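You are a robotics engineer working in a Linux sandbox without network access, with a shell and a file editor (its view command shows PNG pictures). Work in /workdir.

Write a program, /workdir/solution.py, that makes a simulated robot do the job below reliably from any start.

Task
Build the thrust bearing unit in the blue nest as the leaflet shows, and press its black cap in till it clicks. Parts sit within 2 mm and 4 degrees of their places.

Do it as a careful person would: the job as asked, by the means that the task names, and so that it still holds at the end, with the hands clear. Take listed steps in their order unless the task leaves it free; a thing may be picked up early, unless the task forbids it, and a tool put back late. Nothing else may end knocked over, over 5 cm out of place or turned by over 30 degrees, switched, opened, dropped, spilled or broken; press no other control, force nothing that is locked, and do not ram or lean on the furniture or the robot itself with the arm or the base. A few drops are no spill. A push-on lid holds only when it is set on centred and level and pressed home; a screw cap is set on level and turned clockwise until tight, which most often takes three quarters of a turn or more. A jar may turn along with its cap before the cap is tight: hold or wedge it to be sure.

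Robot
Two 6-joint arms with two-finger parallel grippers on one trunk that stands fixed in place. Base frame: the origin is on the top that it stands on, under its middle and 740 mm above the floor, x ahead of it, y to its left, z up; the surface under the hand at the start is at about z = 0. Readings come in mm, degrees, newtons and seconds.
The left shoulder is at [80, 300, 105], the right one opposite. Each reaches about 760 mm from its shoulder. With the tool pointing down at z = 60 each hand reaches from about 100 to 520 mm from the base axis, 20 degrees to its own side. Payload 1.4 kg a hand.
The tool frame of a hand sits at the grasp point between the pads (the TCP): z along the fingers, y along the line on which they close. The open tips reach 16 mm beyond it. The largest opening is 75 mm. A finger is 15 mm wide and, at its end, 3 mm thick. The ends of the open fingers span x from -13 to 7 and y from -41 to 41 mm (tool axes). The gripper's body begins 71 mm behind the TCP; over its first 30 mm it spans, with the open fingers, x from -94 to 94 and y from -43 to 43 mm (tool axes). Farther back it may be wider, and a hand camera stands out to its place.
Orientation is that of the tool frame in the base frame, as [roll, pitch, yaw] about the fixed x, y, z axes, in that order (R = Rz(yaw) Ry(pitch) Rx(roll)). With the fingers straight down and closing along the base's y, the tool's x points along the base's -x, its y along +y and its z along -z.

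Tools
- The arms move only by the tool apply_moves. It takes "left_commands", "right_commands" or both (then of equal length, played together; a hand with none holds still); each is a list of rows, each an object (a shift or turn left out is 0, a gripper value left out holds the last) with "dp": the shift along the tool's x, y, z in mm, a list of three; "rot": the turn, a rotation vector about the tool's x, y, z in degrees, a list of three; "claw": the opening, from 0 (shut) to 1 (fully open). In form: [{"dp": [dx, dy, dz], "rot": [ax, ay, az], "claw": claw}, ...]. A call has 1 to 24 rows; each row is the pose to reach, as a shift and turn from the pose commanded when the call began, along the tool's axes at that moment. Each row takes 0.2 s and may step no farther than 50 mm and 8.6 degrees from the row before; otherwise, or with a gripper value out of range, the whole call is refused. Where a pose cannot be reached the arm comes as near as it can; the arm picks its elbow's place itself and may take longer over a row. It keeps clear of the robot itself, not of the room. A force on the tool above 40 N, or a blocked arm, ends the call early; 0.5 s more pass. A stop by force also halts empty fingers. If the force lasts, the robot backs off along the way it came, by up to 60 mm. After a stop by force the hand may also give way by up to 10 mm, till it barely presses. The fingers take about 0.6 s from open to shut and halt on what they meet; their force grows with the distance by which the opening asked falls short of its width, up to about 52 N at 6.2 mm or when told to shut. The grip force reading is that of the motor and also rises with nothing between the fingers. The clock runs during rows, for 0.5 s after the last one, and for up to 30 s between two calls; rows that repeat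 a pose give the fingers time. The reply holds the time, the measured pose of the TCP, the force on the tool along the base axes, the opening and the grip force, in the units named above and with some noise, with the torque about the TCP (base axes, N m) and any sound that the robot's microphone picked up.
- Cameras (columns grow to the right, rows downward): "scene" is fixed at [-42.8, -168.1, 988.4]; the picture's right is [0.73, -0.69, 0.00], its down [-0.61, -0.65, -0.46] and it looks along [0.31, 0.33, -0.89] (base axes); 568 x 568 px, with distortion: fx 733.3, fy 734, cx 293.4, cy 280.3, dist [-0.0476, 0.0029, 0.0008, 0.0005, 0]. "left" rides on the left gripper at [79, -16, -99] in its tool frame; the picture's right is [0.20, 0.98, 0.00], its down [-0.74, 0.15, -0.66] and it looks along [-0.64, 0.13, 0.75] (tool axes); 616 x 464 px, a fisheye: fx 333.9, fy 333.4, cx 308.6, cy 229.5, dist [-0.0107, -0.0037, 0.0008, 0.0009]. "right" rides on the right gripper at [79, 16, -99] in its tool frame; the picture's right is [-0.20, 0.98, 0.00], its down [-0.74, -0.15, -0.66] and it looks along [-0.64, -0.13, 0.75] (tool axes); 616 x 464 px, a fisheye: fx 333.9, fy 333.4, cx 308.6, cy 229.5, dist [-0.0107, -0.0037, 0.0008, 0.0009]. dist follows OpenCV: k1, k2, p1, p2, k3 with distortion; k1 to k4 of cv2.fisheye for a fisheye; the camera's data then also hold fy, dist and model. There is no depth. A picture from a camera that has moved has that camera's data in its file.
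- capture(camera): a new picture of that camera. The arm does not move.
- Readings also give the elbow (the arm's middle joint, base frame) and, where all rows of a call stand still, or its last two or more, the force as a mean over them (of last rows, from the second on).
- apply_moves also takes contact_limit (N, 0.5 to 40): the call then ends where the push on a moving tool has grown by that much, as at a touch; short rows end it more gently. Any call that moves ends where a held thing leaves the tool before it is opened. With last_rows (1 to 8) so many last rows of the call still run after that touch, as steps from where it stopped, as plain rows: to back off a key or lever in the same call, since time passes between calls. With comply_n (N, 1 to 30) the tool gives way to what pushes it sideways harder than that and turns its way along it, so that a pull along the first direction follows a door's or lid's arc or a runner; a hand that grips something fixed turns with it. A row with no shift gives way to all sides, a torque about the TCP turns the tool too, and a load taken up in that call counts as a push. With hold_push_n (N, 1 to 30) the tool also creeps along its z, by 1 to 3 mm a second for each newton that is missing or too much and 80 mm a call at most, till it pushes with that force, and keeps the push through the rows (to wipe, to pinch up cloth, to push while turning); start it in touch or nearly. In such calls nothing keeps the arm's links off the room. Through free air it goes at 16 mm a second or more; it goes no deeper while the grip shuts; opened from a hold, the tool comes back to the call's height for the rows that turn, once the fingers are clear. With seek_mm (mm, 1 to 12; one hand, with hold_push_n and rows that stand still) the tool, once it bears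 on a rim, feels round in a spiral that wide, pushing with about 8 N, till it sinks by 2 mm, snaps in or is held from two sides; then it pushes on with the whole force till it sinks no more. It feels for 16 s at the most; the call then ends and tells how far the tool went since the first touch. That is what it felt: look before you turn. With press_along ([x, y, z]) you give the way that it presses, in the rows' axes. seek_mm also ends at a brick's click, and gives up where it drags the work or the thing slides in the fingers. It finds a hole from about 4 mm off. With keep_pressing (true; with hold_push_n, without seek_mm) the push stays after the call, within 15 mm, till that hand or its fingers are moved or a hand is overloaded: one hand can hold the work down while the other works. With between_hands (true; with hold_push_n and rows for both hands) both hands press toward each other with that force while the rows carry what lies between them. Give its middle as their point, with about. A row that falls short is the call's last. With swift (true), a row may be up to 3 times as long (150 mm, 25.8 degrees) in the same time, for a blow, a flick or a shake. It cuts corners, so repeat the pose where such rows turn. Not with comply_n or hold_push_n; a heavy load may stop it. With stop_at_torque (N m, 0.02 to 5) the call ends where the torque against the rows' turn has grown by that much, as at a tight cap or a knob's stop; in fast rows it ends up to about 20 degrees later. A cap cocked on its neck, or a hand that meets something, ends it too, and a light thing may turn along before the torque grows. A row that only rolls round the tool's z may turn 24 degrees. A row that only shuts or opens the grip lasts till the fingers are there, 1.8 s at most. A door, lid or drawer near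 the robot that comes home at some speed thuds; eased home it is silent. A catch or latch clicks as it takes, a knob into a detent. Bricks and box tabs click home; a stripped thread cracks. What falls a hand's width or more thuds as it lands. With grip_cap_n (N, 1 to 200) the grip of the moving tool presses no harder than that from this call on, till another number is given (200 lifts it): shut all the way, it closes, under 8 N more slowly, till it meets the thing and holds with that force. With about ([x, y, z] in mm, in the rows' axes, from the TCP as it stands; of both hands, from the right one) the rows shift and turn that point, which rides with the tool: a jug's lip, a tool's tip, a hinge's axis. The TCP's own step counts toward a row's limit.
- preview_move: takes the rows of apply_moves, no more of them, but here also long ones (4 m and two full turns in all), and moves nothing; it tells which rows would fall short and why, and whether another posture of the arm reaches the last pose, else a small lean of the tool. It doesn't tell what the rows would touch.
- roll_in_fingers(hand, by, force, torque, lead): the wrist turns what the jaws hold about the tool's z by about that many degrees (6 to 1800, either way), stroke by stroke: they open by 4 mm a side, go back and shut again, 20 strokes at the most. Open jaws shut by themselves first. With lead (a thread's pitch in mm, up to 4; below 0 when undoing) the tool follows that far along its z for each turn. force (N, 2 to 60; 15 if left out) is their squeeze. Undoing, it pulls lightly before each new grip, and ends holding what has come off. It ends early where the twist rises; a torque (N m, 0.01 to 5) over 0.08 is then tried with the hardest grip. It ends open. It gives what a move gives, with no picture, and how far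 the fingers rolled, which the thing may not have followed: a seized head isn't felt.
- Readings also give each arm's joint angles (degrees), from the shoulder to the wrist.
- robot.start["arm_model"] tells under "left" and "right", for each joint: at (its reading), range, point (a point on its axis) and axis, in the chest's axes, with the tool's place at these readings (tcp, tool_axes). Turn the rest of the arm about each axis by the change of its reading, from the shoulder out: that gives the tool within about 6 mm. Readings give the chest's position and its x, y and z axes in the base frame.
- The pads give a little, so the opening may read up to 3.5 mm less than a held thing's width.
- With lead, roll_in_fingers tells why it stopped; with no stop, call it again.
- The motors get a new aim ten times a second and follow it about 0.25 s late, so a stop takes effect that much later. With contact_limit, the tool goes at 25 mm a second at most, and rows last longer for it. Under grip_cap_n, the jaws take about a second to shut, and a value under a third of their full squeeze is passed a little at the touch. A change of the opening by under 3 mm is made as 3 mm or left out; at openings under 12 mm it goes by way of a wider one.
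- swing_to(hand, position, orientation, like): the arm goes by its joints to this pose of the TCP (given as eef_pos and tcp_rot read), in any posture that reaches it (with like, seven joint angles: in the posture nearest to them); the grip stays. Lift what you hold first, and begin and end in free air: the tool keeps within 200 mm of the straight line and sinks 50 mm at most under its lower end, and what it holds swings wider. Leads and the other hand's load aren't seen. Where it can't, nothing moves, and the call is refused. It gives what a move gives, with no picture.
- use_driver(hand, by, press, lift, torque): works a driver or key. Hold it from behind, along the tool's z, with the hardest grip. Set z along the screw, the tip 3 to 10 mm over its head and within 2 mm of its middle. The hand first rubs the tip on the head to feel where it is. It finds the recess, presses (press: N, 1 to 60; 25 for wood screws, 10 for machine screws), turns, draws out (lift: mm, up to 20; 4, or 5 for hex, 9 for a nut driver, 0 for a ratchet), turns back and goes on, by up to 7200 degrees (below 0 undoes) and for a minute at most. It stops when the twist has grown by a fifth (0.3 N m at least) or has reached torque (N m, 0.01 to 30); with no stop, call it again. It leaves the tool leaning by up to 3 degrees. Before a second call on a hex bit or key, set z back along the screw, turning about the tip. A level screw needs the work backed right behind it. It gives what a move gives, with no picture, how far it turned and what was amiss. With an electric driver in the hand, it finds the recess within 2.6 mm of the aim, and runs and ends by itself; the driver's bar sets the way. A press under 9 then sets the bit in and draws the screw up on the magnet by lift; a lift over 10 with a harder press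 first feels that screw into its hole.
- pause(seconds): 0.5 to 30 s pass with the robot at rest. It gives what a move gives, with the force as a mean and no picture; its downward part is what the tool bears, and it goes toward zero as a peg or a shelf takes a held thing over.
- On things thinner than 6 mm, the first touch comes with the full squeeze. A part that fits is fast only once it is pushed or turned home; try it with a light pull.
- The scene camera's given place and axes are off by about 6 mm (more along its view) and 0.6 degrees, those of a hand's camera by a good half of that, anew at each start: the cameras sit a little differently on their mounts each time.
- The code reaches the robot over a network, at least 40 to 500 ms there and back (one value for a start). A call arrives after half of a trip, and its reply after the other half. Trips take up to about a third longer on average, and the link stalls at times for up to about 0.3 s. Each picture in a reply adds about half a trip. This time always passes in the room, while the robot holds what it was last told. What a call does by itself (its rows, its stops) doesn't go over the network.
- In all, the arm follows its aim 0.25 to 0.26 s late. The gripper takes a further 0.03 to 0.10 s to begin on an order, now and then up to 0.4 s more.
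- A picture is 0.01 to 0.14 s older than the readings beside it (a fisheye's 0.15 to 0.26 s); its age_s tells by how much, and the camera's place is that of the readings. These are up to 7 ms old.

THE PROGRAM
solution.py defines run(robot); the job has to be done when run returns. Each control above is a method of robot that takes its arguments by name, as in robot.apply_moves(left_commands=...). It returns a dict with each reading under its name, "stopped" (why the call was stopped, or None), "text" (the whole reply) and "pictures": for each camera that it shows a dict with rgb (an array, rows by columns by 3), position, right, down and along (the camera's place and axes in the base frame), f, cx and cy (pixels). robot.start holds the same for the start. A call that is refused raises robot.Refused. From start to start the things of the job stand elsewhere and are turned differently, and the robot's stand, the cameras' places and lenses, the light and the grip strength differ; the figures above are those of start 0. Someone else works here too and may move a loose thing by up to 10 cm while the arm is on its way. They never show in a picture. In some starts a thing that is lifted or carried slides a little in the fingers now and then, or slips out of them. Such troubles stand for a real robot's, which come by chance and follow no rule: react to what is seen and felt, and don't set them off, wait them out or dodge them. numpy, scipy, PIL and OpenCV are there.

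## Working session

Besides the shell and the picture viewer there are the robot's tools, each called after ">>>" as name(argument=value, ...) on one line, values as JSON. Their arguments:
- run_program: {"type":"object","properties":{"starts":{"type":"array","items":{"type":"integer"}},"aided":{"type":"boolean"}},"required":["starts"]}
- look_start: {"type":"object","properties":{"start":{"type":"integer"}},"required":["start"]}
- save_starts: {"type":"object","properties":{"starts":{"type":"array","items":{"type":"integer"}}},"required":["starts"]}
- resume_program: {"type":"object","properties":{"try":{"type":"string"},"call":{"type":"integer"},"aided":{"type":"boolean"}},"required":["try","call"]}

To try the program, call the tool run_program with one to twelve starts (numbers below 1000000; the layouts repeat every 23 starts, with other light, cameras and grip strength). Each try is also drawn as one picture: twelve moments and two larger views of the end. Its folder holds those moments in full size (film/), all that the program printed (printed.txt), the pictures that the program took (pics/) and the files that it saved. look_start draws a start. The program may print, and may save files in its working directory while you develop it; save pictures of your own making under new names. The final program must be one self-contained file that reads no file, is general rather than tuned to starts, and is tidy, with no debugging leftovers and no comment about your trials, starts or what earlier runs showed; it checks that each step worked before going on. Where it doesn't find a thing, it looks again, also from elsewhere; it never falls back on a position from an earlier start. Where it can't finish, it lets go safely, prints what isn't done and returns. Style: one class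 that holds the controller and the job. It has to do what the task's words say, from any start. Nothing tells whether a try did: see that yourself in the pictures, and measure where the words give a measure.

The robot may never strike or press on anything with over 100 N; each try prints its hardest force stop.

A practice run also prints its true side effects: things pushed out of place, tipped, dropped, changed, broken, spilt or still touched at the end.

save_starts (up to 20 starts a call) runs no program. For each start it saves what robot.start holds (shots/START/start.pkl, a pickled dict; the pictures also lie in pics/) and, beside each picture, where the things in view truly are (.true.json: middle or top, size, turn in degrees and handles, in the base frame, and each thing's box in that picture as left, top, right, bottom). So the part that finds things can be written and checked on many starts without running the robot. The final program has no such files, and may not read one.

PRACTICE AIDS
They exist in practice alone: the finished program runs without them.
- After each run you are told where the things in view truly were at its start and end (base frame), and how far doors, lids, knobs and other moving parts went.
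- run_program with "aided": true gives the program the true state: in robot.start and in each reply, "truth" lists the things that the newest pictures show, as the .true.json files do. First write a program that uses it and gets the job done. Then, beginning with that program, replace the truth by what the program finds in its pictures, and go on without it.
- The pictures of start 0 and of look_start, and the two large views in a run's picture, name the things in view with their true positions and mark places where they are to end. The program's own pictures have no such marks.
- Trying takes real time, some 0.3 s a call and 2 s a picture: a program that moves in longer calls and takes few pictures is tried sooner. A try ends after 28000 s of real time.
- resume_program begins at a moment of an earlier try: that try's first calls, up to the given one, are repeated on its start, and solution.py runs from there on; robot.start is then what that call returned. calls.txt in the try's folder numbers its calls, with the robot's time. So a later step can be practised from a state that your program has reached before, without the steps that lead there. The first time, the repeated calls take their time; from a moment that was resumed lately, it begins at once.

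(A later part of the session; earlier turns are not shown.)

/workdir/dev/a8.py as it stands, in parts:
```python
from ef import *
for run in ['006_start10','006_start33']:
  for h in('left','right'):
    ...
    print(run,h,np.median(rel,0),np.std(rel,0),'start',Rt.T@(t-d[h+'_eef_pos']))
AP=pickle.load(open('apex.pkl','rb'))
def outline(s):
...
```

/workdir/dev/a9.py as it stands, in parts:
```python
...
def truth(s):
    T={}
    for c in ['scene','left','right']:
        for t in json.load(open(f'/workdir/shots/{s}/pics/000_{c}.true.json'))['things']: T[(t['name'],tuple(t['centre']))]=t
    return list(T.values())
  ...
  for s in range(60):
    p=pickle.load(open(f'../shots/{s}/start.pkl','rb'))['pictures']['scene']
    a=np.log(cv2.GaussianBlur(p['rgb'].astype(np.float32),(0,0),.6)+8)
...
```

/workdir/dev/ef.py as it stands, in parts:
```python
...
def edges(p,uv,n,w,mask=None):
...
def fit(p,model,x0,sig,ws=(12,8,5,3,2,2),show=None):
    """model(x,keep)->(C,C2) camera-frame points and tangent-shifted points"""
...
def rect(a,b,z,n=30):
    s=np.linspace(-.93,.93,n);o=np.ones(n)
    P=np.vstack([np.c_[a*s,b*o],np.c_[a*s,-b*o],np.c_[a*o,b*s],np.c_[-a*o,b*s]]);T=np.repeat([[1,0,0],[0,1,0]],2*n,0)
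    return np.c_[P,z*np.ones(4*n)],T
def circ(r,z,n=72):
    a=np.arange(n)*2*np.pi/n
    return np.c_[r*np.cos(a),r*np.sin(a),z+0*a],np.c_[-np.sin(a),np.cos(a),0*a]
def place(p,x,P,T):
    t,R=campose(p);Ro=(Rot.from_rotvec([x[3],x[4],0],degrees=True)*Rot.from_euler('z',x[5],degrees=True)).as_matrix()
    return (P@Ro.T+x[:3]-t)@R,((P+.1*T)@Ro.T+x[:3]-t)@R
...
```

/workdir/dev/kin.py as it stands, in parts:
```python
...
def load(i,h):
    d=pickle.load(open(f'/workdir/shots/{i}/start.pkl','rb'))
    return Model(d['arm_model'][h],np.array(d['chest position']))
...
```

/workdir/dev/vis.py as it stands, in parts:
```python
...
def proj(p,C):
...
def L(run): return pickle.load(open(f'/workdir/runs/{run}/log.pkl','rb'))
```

>>> run_program(starts=[0,7,8,13,20,22,23,30], aided=true)

```text
start 0: the program ran to its end; ended at 10 s after 9 calls; force stops 0; side effects: none; picture: runs/011_start0/film.png
truly, at the start (base frame, mm): plated bearing cup middle [132.0, 50.0, 14.0], turned 102.0 degrees; bearing washer middle [304.0, 173.0, 24.0], turned -104.0 degrees; roller cage middle [342.0, 320.0, 25.0], turned -104.0 degrees; bearing washer middle [323.0, 246.0, 24.0], turned -104.0 degrees; dust cap middle [305.0, -42.0, 17.0], turned -23.0 degrees; peg board middle [323.0, 246.0, 13.0], turned -104.0 degrees; leaflet middle [532.0, 167.0, 133.0], turned -84.0 degrees
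truly, at the end (base frame, mm): plated bearing cup middle [132.0, 50.0, 14.0], turned 102.0 degrees; bearing washer middle [304.0, 173.0, 24.0], turned -104.0 degrees; roller cage middle [342.0, 320.0, 25.0], turned -104.0 degrees; bearing washer middle [323.0, 246.0, 24.0], turned -104.0 degrees; dust cap middle [305.0, -42.0, 17.0], turned -23.0 degrees; peg board middle [323.0, 246.0, 13.0], turned -104.0 degrees; leaflet middle [532.0, 167.0, 133.0], turned -84.0 degrees

start 7: the program ran to its end; ended at 14 s after 9 calls; force stops 0; side effects: none; picture: runs/011_start7/film.png
truly, at the start (base frame, mm): plated bearing cup middle [181.0, -77.0, 14.0], turned 141.0 degrees; bearing washer middle [144.0, 61.0, 24.0], turned -117.0 degrees; roller cage middle [213.0, 196.0, 25.0], turned -117.0 degrees; bearing washer middle [179.0, 129.0, 24.0], turned -117.0 degrees; dust cap middle [288.0, -188.0, 17.0], turned -40.0 degrees; leaflet middle [597.0, -121.0, 133.0], turned -106.0 degrees; peg board middle [179.0, 129.0, 13.0], turned -117.0 degrees
truly, at the end (base frame, mm): plated bearing cup middle [181.0, -77.0, 14.0], turned 141.0 degrees; bearing washer middle [144.0, 61.0, 24.0], turned -117.0 degrees; roller cage middle [213.0, 196.0, 25.0], turned -117.0 degrees; bearing washer middle [179.0, 129.0, 24.0], turned -117.0 degrees; dust cap middle [288.0, -188.0, 17.0], turned -40.0 degrees; peg board middle [179.0, 129.0, 13.0], turned -117.0 degrees; leaflet middle [597.0, -121.0, 133.0], turned -106.0 degrees

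start 8: the program ran to its end; ended at 10 s after 9 calls; force stops 0; side effects: none; picture: runs/011_start8/film.png
truly, at the start (base frame, mm): plated bearing cup middle [211.0, -171.0, 14.0], turned -120.0 degrees; bearing washer middle [378.0, 142.0, 24.0], turned -69.0 degrees; roller cage middle [324.0, 284.0, 25.0], turned -69.0 degrees; bearing washer middle [351.0, 213.0, 24.0], turned -69.0 degrees; dust cap middle [384.0, -50.0, 17.0], turned 62.0 degrees; peg board middle [351.0, 213.0, 13.0], turned -69.0 degrees; leaflet middle [567.0, 96.0, 133.0], turned -92.0 degrees
truly, at the end (base frame, mm): plated bearing cup middle [211.0, -171.0, 14.0], turned -120.0 degrees; bearing washer middle [378.0, 142.0, 24.0], turned -69.0 degrees; roller cage middle [324.0, 284.0, 25.0], turned -69.0 degrees; bearing washer middle [351.0, 213.0, 24.0], turned -69.0 degrees; dust cap middle [384.0, -50.0, 17.0], turned 62.0 degrees; peg board middle [351.0, 213.0, 13.0], turned -69.0 degrees; leaflet middle [567.0, 96.0, 133.0], turned -92.0 degrees

start 13: the program ran to its end; ended at 11 s after 9 calls; force stops 0; side effects: none; picture: runs/011_start13/film.png
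truly, at the start (base frame, mm): plated bearing cup middle [368.0, -195.0, 14.0], turned -34.0 degrees; bearing washer middle [387.0, 144.0, 24.0], turned -85.0 degrees; roller cage middle [372.0, 296.0, 25.0], turned -85.0 degrees; bearing washer middle [379.0, 220.0, 24.0], turned -85.0 degrees; dust cap middle [187.0, -117.0, 17.0], turned 52.0 degrees; peg board middle [379.0, 220.0, 13.0], turned -85.0 degrees; leaflet middle [564.0, 28.0, 133.0], turned -90.0 degrees
truly, at the end (base frame, mm): plated bearing cup middle [368.0, -195.0, 14.0], turned -34.0 degrees; bearing washer middle [387.0, 144.0, 24.0], turned -85.0 degrees; roller cage middle [372.0, 296.0, 25.0], turned -85.0 degrees; bearing washer middle [379.0, 220.0, 24.0], turned -85.0 degrees; dust cap middle [187.0, -117.0, 17.0], turned 52.0 degrees; peg board middle [379.0, 220.0, 13.0], turned -85.0 degrees; leaflet middle [564.0, 28.0, 133.0], turned -90.0 degrees

start 20: the program ran to its end; ended at 11 s after 9 calls; force stops 0; side effects: none; picture: runs/011_start20/film.png
truly, at the start (base frame, mm): plated bearing cup middle [112.0, 29.0, 14.0], turned 93.0 degrees; bearing washer middle [344.0, 159.0, 24.0], turned -100.0 degrees; roller cage middle [369.0, 309.0, 25.0], turned -100.0 degrees; bearing washer middle [357.0, 234.0, 24.0], turned -100.0 degrees; dust cap middle [380.0, -175.0, 17.0], turned 93.0 degrees; peg board middle [357.0, 234.0, 13.0], turned -100.0 degrees; leaflet middle [591.0, 2.0, 133.0], turned -95.0 degrees
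truly, at the end (base frame, mm): plated bearing cup middle [112.0, 29.0, 14.0], turned 93.0 degrees; bearing washer middle [344.0, 159.0, 24.0], turned -100.0 degrees; roller cage middle [369.0, 309.0, 25.0], turned -100.0 degrees; bearing washer middle [357.0, 234.0, 24.0], turned -100.0 degrees; dust cap middle [380.0, -175.0, 17.0], turned 93.0 degrees; peg board middle [357.0, 234.0, 13.0], turned -100.0 degrees; leaflet middle [591.0, 2.0, 133.0], turned -95.0 degrees

start 22: the program ran to its end; ended at 10 s after 9 calls; force stops 0; side effects: none; picture: runs/011_start22/film.png
truly, at the start (base frame, mm): plated bearing cup middle [174.0, -56.0, 14.0], turned -79.0 degrees; bearing washer middle [319.0, 172.0, 24.0], turned -66.0 degrees; roller cage middle [257.0, 311.0, 25.0], turned -66.0 degrees; bearing washer middle [288.0, 241.0, 24.0], turned -66.0 degrees; dust cap middle [220.0, -149.0, 17.0], turned -166.0 degrees; peg board middle [288.0, 241.0, 13.0], turned -66.0 degrees; leaflet middle [547.0, 66.0, 133.0], turned -78.0 degrees
truly, at the end (base frame, mm): plated bearing cup middle [174.0, -56.0, 14.0], turned -79.0 degrees; bearing washer middle [319.0, 172.0, 24.0], turned -66.0 degrees; roller cage middle [257.0, 311.0, 25.0], turned -66.0 degrees; bearing washer middle [288.0, 241.0, 24.0], turned -66.0 degrees; dust cap middle [220.0, -149.0, 17.0], turned -166.0 degrees; peg board middle [288.0, 241.0, 13.0], turned -66.0 degrees; leaflet middle [547.0, 66.0, 133.0], turned -78.0 degrees

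start 23: the program ran to its end; ended at 10 s after 9 calls; force stops 0; side effects: none; picture: runs/011_start23/film.png
truly, at the start (base frame, mm): plated bearing cup middle [132.0, 50.0, 14.0], turned 102.0 degrees; bearing washer middle [304.0, 173.0, 24.0], turned -104.0 degrees; roller cage middle [342.0, 320.0, 25.0], turned -104.0 degrees; bearing washer middle [323.0, 246.0, 24.0], turned -104.0 degrees; dust cap middle [305.0, -42.0, 17.0], turned -23.0 degrees; peg board middle [323.0, 246.0, 13.0], turned -104.0 degrees; leaflet middle [532.0, 167.0, 133.0], turned -85.0 degrees
truly, at the end (base frame, mm): plated bearing cup middle [132.0, 50.0, 14.0], turned 102.0 degrees; bearing washer middle [304.0, 173.0, 24.0], turned -104.0 degrees; roller cage middle [342.0, 320.0, 25.0], turned -104.0 degrees; bearing washer middle [323.0, 246.0, 24.0], turned -104.0 degrees; dust cap middle [305.0, -42.0, 17.0], turned -23.0 degrees; peg board middle [323.0, 246.0, 13.0], turned -104.0 degrees; leaflet middle [532.0, 167.0, 133.0], turned -85.0 degrees

start 30: the program ran to its end; ended at 10 s after 9 calls; force stops 0; side effects: none; picture: runs/011_start30/film.png
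truly, at the start (base frame, mm): plated bearing cup middle [181.0, -77.0, 14.0], turned 141.0 degrees; bearing washer middle [144.0, 61.0, 24.0], turned -117.0 degrees; roller cage middle [213.0, 196.0, 25.0], turned -117.0 degrees; bearing washer middle [179.0, 129.0, 24.0], turned -117.0 degrees; dust cap middle [288.0, -188.0, 17.0], turned -40.0 degrees; leaflet middle [597.0, -121.0, 133.0], turned -106.0 degrees; peg board middle [179.0, 129.0, 13.0], turned -117.0 degrees
truly, at the end (base frame, mm): plated bearing cup middle [181.0, -77.0, 14.0], turned 141.0 degrees; bearing washer middle [144.0, 61.0, 24.0], turned -117.0 degrees; roller cage middle [213.0, 196.0, 25.0], turned -117.0 degrees; bearing washer middle [179.0, 129.0, 24.0], turned -117.0 degrees; dust cap middle [288.0, -188.0, 17.0], turned -40.0 degrees; peg board middle [179.0, 129.0, 13.0], turned -117.0 degrees; leaflet middle [597.0, -121.0, 133.0], turned -106.0 degrees
```

```bash
cd /workdir/dev; cat > a10.py <<'E'
from ef import *
import glob
rel=pickle.load(open('apex.pkl','rb'))['right'][1]
Rc=Rot.from_matrix(rel[3:].reshape(3,3).T).as_matrix();tc=np.array([79,16.4,-99.2])
def outline(s,w):
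    V=np.array([[s[0],s[9],-18],[s[1],s[10],0],[s[11],s[12],9],[s[2],s[13],16],[s[3],s[8],16],[s[3],s[4],16],[s[14],s[5],5],[s[15],s[6],-5],[s[16],s[7],-14]])
    n=[0,8,5,6,3,8,8,0];P=[];T=[]
    for i,k in enumerate(n):
        for f in (np.arange(k)+.5)/max(k,1)*.8+.1: P.append(V[i]+f*(V[i+1]-V[i]));T.append((V[i+1]-V[i])/np.linalg.norm(V[i+1]-V[i]))
    P=np.array(P)+[0,w/2,0];T=np.array(T)
    return np.vstack([P,P*[1,-1,1]]),np.vstack([T,T*[1,-1,1]])
s0=np.array([-36.82,-20.71,-1.63,6.,2.88,5.62,7.29,9.53,0.,1.69,0.52,-6.91,-0.28,0,5,5,5])
pics=[]
for r in sorted(glob.glob('../runs/011*')):
    pics.append([(P['pic'],75*c,P['r']['right_grip_width']) for P,c in zip(L(r[8:])['pics'],(1,.6,.25,.8))])
def F(x,s,w):
    P,T=outline(s,w);R=Rc@Rot.from_euler('z',x[3],degrees=True).as_matrix();return (P-tc)@R+x[:3],(P+.1*T-tc)@R+x[:3]
X=[]
for ps in pics:
    X.append(max((fit(ps[0][0],lambda x:lambda x:F(x,s0,75),[a,b,0,0],[5,5,5,.3],(10,6,3,2)) for a in(-3,0,3) for b in (-3,0,3)),key=lambda r:r[2])[0])
X=np.array(X);s=s0.copy();print(X.mean(0))
for it in range(3):
    obs=[]
    for k,ps in enumerate(pics):
        for p,w,_ in ps:
            a,b=F(X[k],s,w);uv=proj(p,a);t=proj(p,b)-uv;t/=np.linalg.norm(t,axis=1)[:,None];n=t[:,::-1]*[1,-1]
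            e,ok,c=edges(p,uv,n,3);obs.append((k,p,w,e,n,ok))
    sg=np.ones(17)*2;sg[3]=.001
    def res(z):
        s=z[:17];X=z[17:].reshape(-1,4)
        return np.concatenate([((proj(p,F(X[k],s,w)[0])-e)*n).sum(1)*ok for k,p,w,e,n,ok in obs]+[(s-s0)/sg,X[:,3]/.3])
    r=least_squares(res,np.r_[s,X.ravel()],loss='soft_l1',f_scale=.3);s=r.x[:17];X=r.x[17:].reshape(-1,4);print(s,np.median(abs(r.fun)))
for k,ps in enumerate(pics): print(X[k],*[fit(p,lambda x:lambda x:F(x,s,w),X[k],[5,5,5,.3],(3,2))[0][:3]-X[k,:3] for p,w,_ in ps],[p[2] for p in ps])
# nest height
for run,k,x0 in [('006_start10',9,[281.68,-6.57,6.47,-.45,2.52,90.16]),('006_start10',12,[280.7,-6.76,6.81,-.15,2.83,90.24]),('006_start33',12,[280.46,-6.26,13.24,-.11,3,90.08]),('006_start33',9,[281.33,-6.68,12.53,-.12,2.73,90.11])]:
    p=L(run)['pics'][k]['pic']
    def f(x):
        A=[rect(62,x[6],0),[a[:30] for a in rect(62,x[6],-x[7])],[a[4:32] for a in circ(x[8],0)],[a[44:64] for a in circ(30.6,-x[9])]]
        return place(p,x,np.vstack([a[0] for a in A]),np.vstack([a[1] for a in A]))
    print(fit(p,lambda x:f,x0+[48,12,31,6],[5,5,5,2,2,2,1,4,1,3],(4,3,2)))
# leaflet
from a9 import truth
out=[]
for st in range(60):
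    p=pickle.load(open(f'../shots/{st}/start.pkl','rb'))['pictures']['scene'];th=[t for t in truth(st) if t['name']=='leaflet'][0]
    def f(x):
        P,T=rect(210,x[8],0);R=Rot.from_euler('x',x[7],degrees=True).as_matrix()
        return place(p,x,(P+[0,x[8],0])@R.T+[0,x[6],2],T@R.T)
    x,sd,fr=fit(p,lambda x:f,th['centre'][:2]+[0,0,0,th['yaw'],-96,62,148],[2,2,.01,.01,.01,.3,20,5,5],(16,12,8,4,2))
    if fr>.6: out.append(x[6:])
print(len(out),np.median(out,0),np.std(out,0))
E
python3 a10.py
```

```text
[-0.82  0.48  2.59 -0.11]
[-36.82 -19.47  -3.16   6.     2.91   4.99   6.8    9.53   0.19   1.69   0.24 -10.98  -0.02   0.03   5.82   5.77   5.  ] 0.1553551373574822
[-36.82 -19.32  -4.27   6.     2.91   5.03   6.75   9.53   0.17   1.69   0.18 -10.61   0.     0.03   5.76   5.81   5.  ] 0.146996450424654
[-36.82 -19.37  -4.37   6.     2.91   5.03   6.75   9.53   0.16   1.69   0.18 -10.57  -0.     0.05   5.76   5.81   5.  ] 0.14511463915211267
[-2.07 -1.35  7.22  0.01] [-0.02 -0.05  0.12] [ 0.02 -0.01  0.22] [ 0.05  0.16 -0.81] [ 0.02  0.06 -0.31] [75.0, 45.0, 19.0, 60.2]
[-4.64 -1.06  0.93 -0.27] [-0.01  0.01 -0.28] [ 0.04  0.06 -0.2 ] [ 0.12  0.27 -1.39] [-0.02 -0.12  0.7 ] [75.0, 44.9, 18.9, 59.6]
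[-0.91 -0.37  3.07  0.31] [ 0.01 -0.05  0.07] [0.02 0.03 0.08] [ 0.01  0.13 -0.68] [ 0.02  0.01 -0.06] [75.0, 45.1, 18.9, 60.1]
[ 1.31  2.8   3.73 -0.31] [ 0.01 -0.01 -0.18] [ 0.02  0.02 -0.04] [-0.02  0.19 -0.98] [ 0.01 -0.05  0.45] [75.0, 45.0, 18.9, 59.8]
[ 2.39  0.67  1.61 -0.17] [ 0.06  0.07 -0.32] [ 0.01  0.09 -0.22] [-0.08  0.12 -0.65] [ 0.04 -0.07  0.72] [75.1, 45.1, 18.9, 59.7]
[-1.5  -0.13  5.82 -0.05] [ 0.03 -0.06  0.22] [ 0.01 -0.05  0.41] [-0.01  0.09 -0.32] [ 0.03  0.07 -0.58] [75.1, 45.0, 19.1, 60.5]
[-0.28  4.99  3.43 -0.37] [ 0.03  0.05 -0.31] [ 0.04  0.08 -0.15] [-0.04  0.06 -0.38] [ 0.03 -0.05  0.61] [74.9, 45.1, 19.0, 59.5]
[ 0.08 -1.38 -4.35 -0.24] [ 0.03 -0.02 -0.13] [ 0.02  0.05 -0.09] [-0.01  0.2  -0.89] [ 0.01 -0.07  0.35] [75.0, 45.0, 19.0, 59.8]
(array([281.84,  -6.66,   6.44,  -0.28,   2.73,  90.21,  48.05,  12.84,  30.94,   8.27]), np.float64(0.15172507501951743), np.float64(0.9797979797979798))
(array([280.83,  -6.73,   6.8 ,  -0.21,   3.  ,  90.22,  48.06,  12.73,  30.98,   8.19]), np.float64(0.16353820356041887), np.float64(0.9545454545454546))
(array([280.5 ,  -6.26,  13.23,  -0.1 ,   3.05,  90.08,  47.94,  13.04,  30.94,   7.56]), np.float64(0.10945430578942472), np.float64(0.9444444444444444))
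(array([281.39,  -6.67,  12.52,  -0.14,   2.83,  90.1 ,  47.99,  12.95,  31.08,   7.77]), np.float64(0.09407365940019981), np.float64(0.9848484848484849))
41 [-94.13  60.79 151.1 ] [7.78 2.82 3.9 ]
```

```bash
cd /workdir; ls; ls dev runs | head -80; cat solution.py; wc -l dev/*.py
```

```text
dev
pics
runs
shots
solution.py
start0
dev:
__pycache__
a1.py
a10.py
a2.py
a3.py
a4.py
a5.py
a6.py
a7.py
a8.py
a9.py
apex.pkl
ef.py
kin.py
m0.png
m1.png
m2.png
m3.png
mont.py
v.png
vis.py
xp.py
zoom.py

runs:
003_start10
004_start10
004_start7
005_start10
005_start7
006_start10
006_start33
007_start10
007_start16
008_start10
008_start16
011_start0
011_start13
011_start20
011_start22
011_start23
011_start30
011_start7
011_start8
import sys; sys.path.insert(0,'/workdir/dev')
from xp import *
def run(robot):
    x=X(robot)
    h='right'
    x.swing(h,[260,-380,110],ori(-22))
    for c in (1,.6,.25,.8):
        x.go(h,[260,-380,110],ori(-22),claw=c,hold=5);x.cap(h,'finger')
    x.save()
   16 dev/a1.py
   51 dev/a10.py
   15 dev/a2.py
    9 dev/a3.py
   20 dev/a4.py
   43 dev/a5.py
   25 dev/a6.py
   20 dev/a7.py
   34 dev/a8.py
   30 dev/a9.py
   58 dev/ef.py
   47 dev/kin.py
   13 dev/mont.py
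   35 dev/vis.py
   35 dev/xp.py
    7 dev/zoom.py
  458 total
```

```bash
cd /workdir/dev; cat kin.py xp.py vis.py ef.py a9.py mont.py zoom.py
```

```text
import numpy as np,pickle
from scipy.spatial.transform import Rotation as Rot
class Model:
    def __init__(s,m,chest):
        keep=[0,1,3,4,5,6]
        s.q0=np.array(m['at'])[keep]; s.rng=np.array(m['range'])[keep]
        s.pt=np.array(m['point'])[keep]+chest; s.ax=np.array(m['axis'])[keep]
        s.ax/=np.linalg.norm(s.ax,axis=1)[:,None]
        s.tcp=np.array(m['tcp'])+chest; s.R=np.array(m['tool_axes']).T
    def fk(s,q,full=False):
        R=np.eye(3);t=np.zeros(3);P=[];A=[]
        for i in range(6):
            P.append(R@s.pt[i]+t);A.append(R@s.ax[i])
            r=Rot.from_rotvec(s.ax[i]*np.radians(q[i]-s.q0[i])).as_matrix()
            t=R@(s.pt[i]-r@s.pt[i])+t;R=R@r
        p=R@s.tcp+t
        if full: return p,R@s.R,np.array(P),np.array(A)
        return p,R@s.R
    def ik(s,p,R,q=None):
        q=s.q0.copy() if q is None else q.copy()
        for it in range(60):
            pp,RR,P,A=s.fk(q,True)
            e=np.r_[p-pp,200*Rot.from_matrix(R@RR.T).as_rotvec()]
            if np.linalg.norm(e)<0.05: break
            J=np.vstack([np.cross(A,pp-P).T,200*A.T])
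            dq=np.degrees(np.linalg.solve(J.T@J+25*np.eye(6),J.T@e))
            q=q+dq*min(1,20/abs(dq).max())
        return q,np.linalg.norm(e),np.minimum(q-s.rng[:,0],s.rng[:,1]-q).min()
def load(i,h):
    d=pickle.load(open(f'/workdir/shots/{i}/start.pkl','rb'))
    return Model(d['arm_model'][h],np.array(d['chest position']))
if __name__=='__main__':
    m=load(0,'left')
    print(m.R, Rot.from_euler('xyz',[-178.7,0.6,-179.8],degrees=True).as_matrix())
    R=np.diag([-1,1,-1.])
    for z in [15,40,80,120,160,200,240]:
        print(z,end=': ')
        for r in range(60,600,40):
            q,e,mar=m.ik(np.array([60+r,300,z]),R)
            print(f'{r}:{mar:.0f}' if e<1 else f'{r}:X',end=' ')
        print()
    for tilt in [15,30,45,60]:
        print('tilt',tilt,end=': ')
        for r in range(400,760,30):
            q,e,mar=m.ik(np.array([60+r,300,25]),Rot.from_euler('y',-tilt,degrees=True).as_matrix()@R)
            print(f'{r}:{mar:.0f}' if e<1 else f'{r}:X',end=' ')
        print()
import numpy as np, os, sys, pickle, time
from scipy.spatial.transform import Rotation as Rot
from kin import Model
DOWN=np.diag([-1,1,-1.])
def ori(yaw,tilt=0,roll=0):
    return Rot.from_euler('ZYX',[yaw,-tilt,roll],degrees=True).as_matrix()@DOWN
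class X:
    def __init__(s,robot):
        s.r=robot; s.last=robot.start; s.log=[]; s.pics=[]
        s.cmd={h:s.pose(h) for h in('left','right')}
        s.m={h:Model(robot.start['arm_model'][h],np.array([0,0,105.])) for h in('left','right')}
        for m in s.m.values(): m.R=Rot.from_matrix(m.R).as_matrix()
    def pose(s,h):
        return np.array(s.last[h+'_eef_pos']),Rot.from_euler('xyz',s.last[h+'_tcp_rot'],degrees=True).as_matrix()
    def q(s,h): return np.array(s.last[h+'_joint angles'])[[0,1,3,4,5,6]]
    def rec(s,h,tag=''):
        s.log.append(dict(h=h,tag=tag,cmd=s.cmd[h],pose=s.pose(h),q=s.q(h),r={k:v for k,v in s.last.items() if k!='pictures'}))
    def swing(s,h,p,R):
        s.last=s.r.swing_to(hand=h,position=list(map(float,p)),orientation=list(Rot.from_matrix(R).as_euler('xyz',degrees=True)))
        s.cmd[h]=(np.array(p,float),R); s.rec(h,'swing')
    def path(s,h,poses,claw=None,tag='',**kw):
        p0,R0=s.cmd[h]
        rows=[dict(dp=list(R0.T@(np.array(p)-p0)),rot=list(np.degrees(Rot.from_matrix(R0.T@R).as_rotvec()))) for p,R in poses]
        if claw is not None: rows[0]['claw']=claw
        s.last=s.r.apply_moves(**{h+'_commands':rows},**kw)
        s.cmd[h]=(np.array(poses[-1][0],float),poses[-1][1]); s.rec(h,tag)
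    def go(s,h,p,R,claw=None,step=30,hold=0,**kw):
        p0,R0=s.cmd[h]; p=np.array(p,float)
        rv=Rot.from_matrix(R0.T@R).as_rotvec()
        n=int(max(np.linalg.norm(p-p0)/step,np.degrees(np.linalg.norm(rv))/7))+1
        s.path(h,[(p0+(p-p0)*k/n,R0@Rot.from_rotvec(rv*k/n).as_matrix()) for k in list(range(1,n+1))+[n]*hold],claw,**kw)
    def cap(s,h,tag=''):
        r=s.r.capture(camera=h); s.pics.append(dict(h=h,tag=tag,pic=r['pictures'][h],r={k:v for k,v in s.last.items() if k!='pictures'},cmd=s.cmd.get(h))); return r['pictures'][h]
    def save(s):
        pickle.dump(dict(log=s.log,pics=s.pics,start=s.r.start),open('log.pkl','wb'))
import numpy as np,cv2,pickle
from scipy.spatial.transform import Rotation as Rot
from scipy.optimize import least_squares
from scipy import ndimage as ndi
from zoom import *
np.set_printoptions(precision=2,suppress=True,linewidth=200)
def campose(p):
    R=np.array([p['right'],p['down'],p['along']],float).T
    return np.array(p['position'],float),Rot.from_matrix(R).as_matrix()
def proj(p,C):
    C=np.asarray(C,float);k=p['dist']
    if p['model']=='fisheye':
        r=np.hypot(C[...,0],C[...,1])+1e-9;t=np.arctan2(r,C[...,2]);t2=t*t
        s=t*(1+t2*(k[0]+t2*(k[1]+t2*(k[2]+t2*k[3]))))/r
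        x,y=C[...,0]*s,C[...,1]*s
    else:
        a,b=C[...,0]/C[...,2],C[...,1]/C[...,2];r=a*a+b*b;s=1+r*(k[0]+r*(k[1]+r*k[4]))
        x=a*s+2*k[2]*a*b+k[3]*(r+2*a*a);y=b*s+k[2]*(r+2*b*b)+2*k[3]*a*b
    return np.stack([p['f']*x+p['cx'],p['fy']*y+p['cy']],-1)
def ray(p,uv):
    uv=np.asarray(uv,float);k=p['dist']
    x=(uv[...,0]-p['cx'])/p['f'];y=(uv[...,1]-p['cy'])/p['fy'];td=np.hypot(x,y)+1e-12;t=td.copy()
    for _ in range(6):
        t2=t*t;t=td/(1+t2*(k[0]+t2*(k[1]+t2*(k[2]+t2*k[3]))))
    return np.stack([x/td*np.sin(t),y/td*np.sin(t),np.cos(t)],-1)
def sample(im,uv):
    uv=uv.astype(np.float32)
    return cv2.remap(im,uv[...,0],uv[...,1],cv2.INTER_CUBIC)
def ortho(p,c,half,res,pose=None):
    t,R=pose or campose(p)
    g=np.arange(-half,half+1e-6,res)
    X,Y=np.meshgrid(-g,-g,indexing='ij')
    P=np.stack([X,Y,0*X],-1)+c
    return sample(p['rgb'],proj(p,(P-t)@R))[...,::-1].copy()
def L(run): return pickle.load(open(f'/workdir/runs/{run}/log.pkl','rb'))
from vis import *
def feat(p):
    if 'feat' not in p:
        a=p['rgb'].astype(np.float32)
        y=a.mean(-1,keepdims=True)
        p['feat']=cv2.GaussianBlur(y+2.0*(a-y),(0,0),0.7)
    return p['feat']
def edges(p,uv,n,w,mask=None):
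    s=np.arange(-w-1.5,w+1.51,0.5)
    t=n[:,::-1]*[1,-1]
    pr=sum(sample(feat(p),uv[:,None]+s[None,:,None]*n[:,None]+k*t[:,None]) for k in(-2,-1,0,1,2))/5
    g=np.linalg.norm(pr[:,4:]-pr[:,:-4],axis=-1); s=s[2:-2]
    pk=(g[:,1:-1]>=g[:,2:])&(g[:,1:-1]>g[:,:-2])
    sc=pk*g[:,1:-1]*np.exp(-.5*(s[1:-1]/(w*.7))**2)
    i=sc.argmax(1)+1;a=np.arange(len(i))
    l,c,r=g[a,i-1],g[a,i],g[a,i+1]
    off=s[i]+0.5*0.5*(l-r)/np.minimum(l-2*c+r,-1e-6)
    H,W=p['rgb'].shape[:2]
    ok=(sc.max(1)>0)&(c>5)&(uv[:,0]>w+4)&(uv[:,1]>w+4)&(uv[:,0]<W-w-5)&(uv[:,1]<H-w-5)
    return uv+off[:,None]*n,ok,c
def fit(p,model,x0,sig,ws=(12,8,5,3,2,2),show=None):
    """model(x,keep)->(C,C2) camera-frame points and tangent-shifted points"""
    x=np.array(x0,float);sig=np.array(sig,float)
    for w in ws:
        f=model(x)
        a,b=f(x);uv=proj(p,a);t=proj(p,b)-uv;t/=np.linalg.norm(t,axis=1)[:,None];n=t[:,::-1]*[1,-1]
        e,ok,c=edges(p,uv,n,w)
        res=lambda x:((proj(p,f(x)[0])-e)*n).sum(1)[ok]
        for it in range(5):
            r=res(x);J=np.stack([(res(x+np.eye(len(x))[i]*1e-3)-r)/1e-3 for i in range(len(x))],1)
            wt=1/(1+(r/max(w/4/(1+it*.5),.4))**2)**2 if it else 1/(1+(r/w*2)**2)
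            x=x-np.linalg.solve(J.T@(J*wt[:,None])+np.diag(1/sig**2),J.T@(wt*r)+(x-x0)/sig**2)
    r=res(x)
    if show is not None:
        uv=proj(p,f(x)[0]);lo=np.maximum(uv.min(0)-12,0).astype(int);hi=(uv.max(0)+12).astype(int)
        im=p['rgb'][lo[1]:hi[1],lo[0]:hi[0],::-1];k=600/max(im.shape[:2])
        im=cv2.resize((255*(im/255.)**.65).astype(np.uint8),None,fx=k,fy=k,interpolation=cv2.INTER_CUBIC)
        for q in e[ok]: cv2.circle(im,tuple(((q-lo+.5)*k).astype(int)),1,(0,255,255),-1)
        for q in uv: cv2.circle(im,tuple(((q-lo+.5)*k).astype(int)),1,(0,0,255),-1)
        show.append(im)
    return x,np.median(abs(r))*1.48,(abs(r)<.8).sum()/len(ok)
def rect(a,b,z,n=30):
    s=np.linspace(-.93,.93,n);o=np.ones(n)
    P=np.vstack([np.c_[a*s,b*o],np.c_[a*s,-b*o],np.c_[a*o,b*s],np.c_[-a*o,b*s]]);T=np.repeat([[1,0,0],[0,1,0]],2*n,0)
    return np.c_[P,z*np.ones(4*n)],T
def circ(r,z,n=72):
    a=np.arange(n)*2*np.pi/n
    return np.c_[r*np.cos(a),r*np.sin(a),z+0*a],np.c_[-np.sin(a),np.cos(a),0*a]
def place(p,x,P,T):
    t,R=campose(p);Ro=(Rot.from_rotvec([x[3],x[4],0],degrees=True)*Rot.from_euler('z',x[5],degrees=True)).as_matrix()
    return (P@Ro.T+x[:3]-t)@R,((P+.1*T)@Ro.T+x[:3]-t)@R
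def nestinit(p,c=(300,0,12),half=400):
    o=ortho(p,np.array(c),half,1.).astype(float)+1
    m=(o[...,0]>1.15*o[...,1])&(o[...,0]>1.4*o[...,2])
    n,l,st,ce=cv2.connectedComponentsWithStats(m.astype(np.uint8))
    i=1+np.argmin(abs(st[1:,4]-11800))
    (cx,cy),(w,h),a=cv2.minAreaRect((np.array(c[:2])+half-np.argwhere(l==i)).astype(np.float32))
    return [cx,cy,c[2],0,0,(a+(90 if w<h else 0))%180]
from ef import *
import json,os
def truth(s):
    T={}
    for c in ['scene','left','right']:
        for t in json.load(open(f'/workdir/shots/{s}/pics/000_{c}.true.json'))['things']: T[(t['name'],tuple(t['centre']))]=t
    return list(T.values())
if __name__=='__main__':
  C={}
  for s in range(60):
    p=pickle.load(open(f'../shots/{s}/start.pkl','rb'))['pictures']['scene']
    a=np.log(cv2.GaussianBlur(p['rgb'].astype(np.float32),(0,0),.6)+8)
    gr=a[...,1]-(a[...,0]+a[...,2])/2
    m=(gr>0.11)&(a[...,1]>a[...,0])&(a[...,1]>a[...,2]);T=np.median(a[m],0);a=a-T
    F=np.dstack([a.mean(-1),a[...,0]-a[...,2],(a[...,0]+a[...,2])/2-a[...,1]])
    C.setdefault('raw',[]).append([T.mean(),T[0]-T[2],(T[0]+T[2])/2-T[1]])
    C.setdefault('table',[]).extend(F[m][::500])
    t,R=campose(p)
    def add(k,P): C.setdefault(k,[]).extend(sample(F,proj(p,(P-t)@R)[None])[0])
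    for th in truth(s):
        c=np.array(th['centre']);c[2]=0;n=th['name']
        if 'washer' in n: add('washer',c+circ(20,26.5,12)[0]);add('peg',c+circ(6,26,6)[0])
        if 'cage' in n: add('cage',c+circ(20,27,25)[0])
        if 'cup' in n: add('cup',c+circ(15,20,12)[0]);add('cuprim',c+circ(27.5,27,12)[0])
        if 'cap' in n: add('cap',c+circ(20,19,12)[0])
        if 'leaf' in n:
            y=np.radians(th['yaw']);u=np.array([np.cos(y),np.sin(y),0]);v=np.array([-np.sin(y),np.cos(y),0]);k=np.random.rand(30,1)
            add('leaf',c+u*np.random.uniform(-200,200,(30,1))+v*(-96+k*135)+k*[0,0,265])
    add('nest',np.array(nestinit(p)[:3])+circ(37,0,12)[0])
  for k,v in C.items(): print(k,*np.percentile(np.array(v),[3,15,50,85,97],0).T)
import sys,cv2,numpy as np
def mont(ims,cols,out,scale=1,labels=None):
    ims=[cv2.imread(i) if isinstance(i,str) else i.copy() for i in ims]
    ims=[cv2.resize(i,None,fx=scale,fy=scale,interpolation=cv2.INTER_CUBIC if scale>1 else cv2.INTER_AREA) for i in ims]
    h=max(i.shape[0] for i in ims);w=max(i.shape[1] for i in ims)
    rows=(len(ims)+cols-1)//cols
    M=np.zeros((rows*h,cols*w,3),np.uint8)
    for k,i in enumerate(ims):
        if labels: cv2.putText(i,str(labels[k]),(3,16),0,0.55,(0,255,255),2)
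        M[k//cols*h:k//cols*h+i.shape[0],k%cols*w:k%cols*w+i.shape[1]]=i
    cv2.imwrite(out,M)
if __name__=='__main__':
    mont(sys.argv[4:],int(sys.argv[2]),sys.argv[1],float(sys.argv[3]),[a.split('/')[-1][:-4] for a in sys.argv[4:]])
import cv2,numpy as np
from mont import mont
def crop(f,x,y,r,g=1.0,size=600):
    a=cv2.imread(f) if isinstance(f,str) else f
    a=cv2.getRectSubPix(a,(2*r,2*r),(x,y))
    a=(255*(a/255.)**(1/g)).astype(np.uint8)
    return cv2.resize(a,(size,size),interpolation=cv2.INTER_CUBIC)
```

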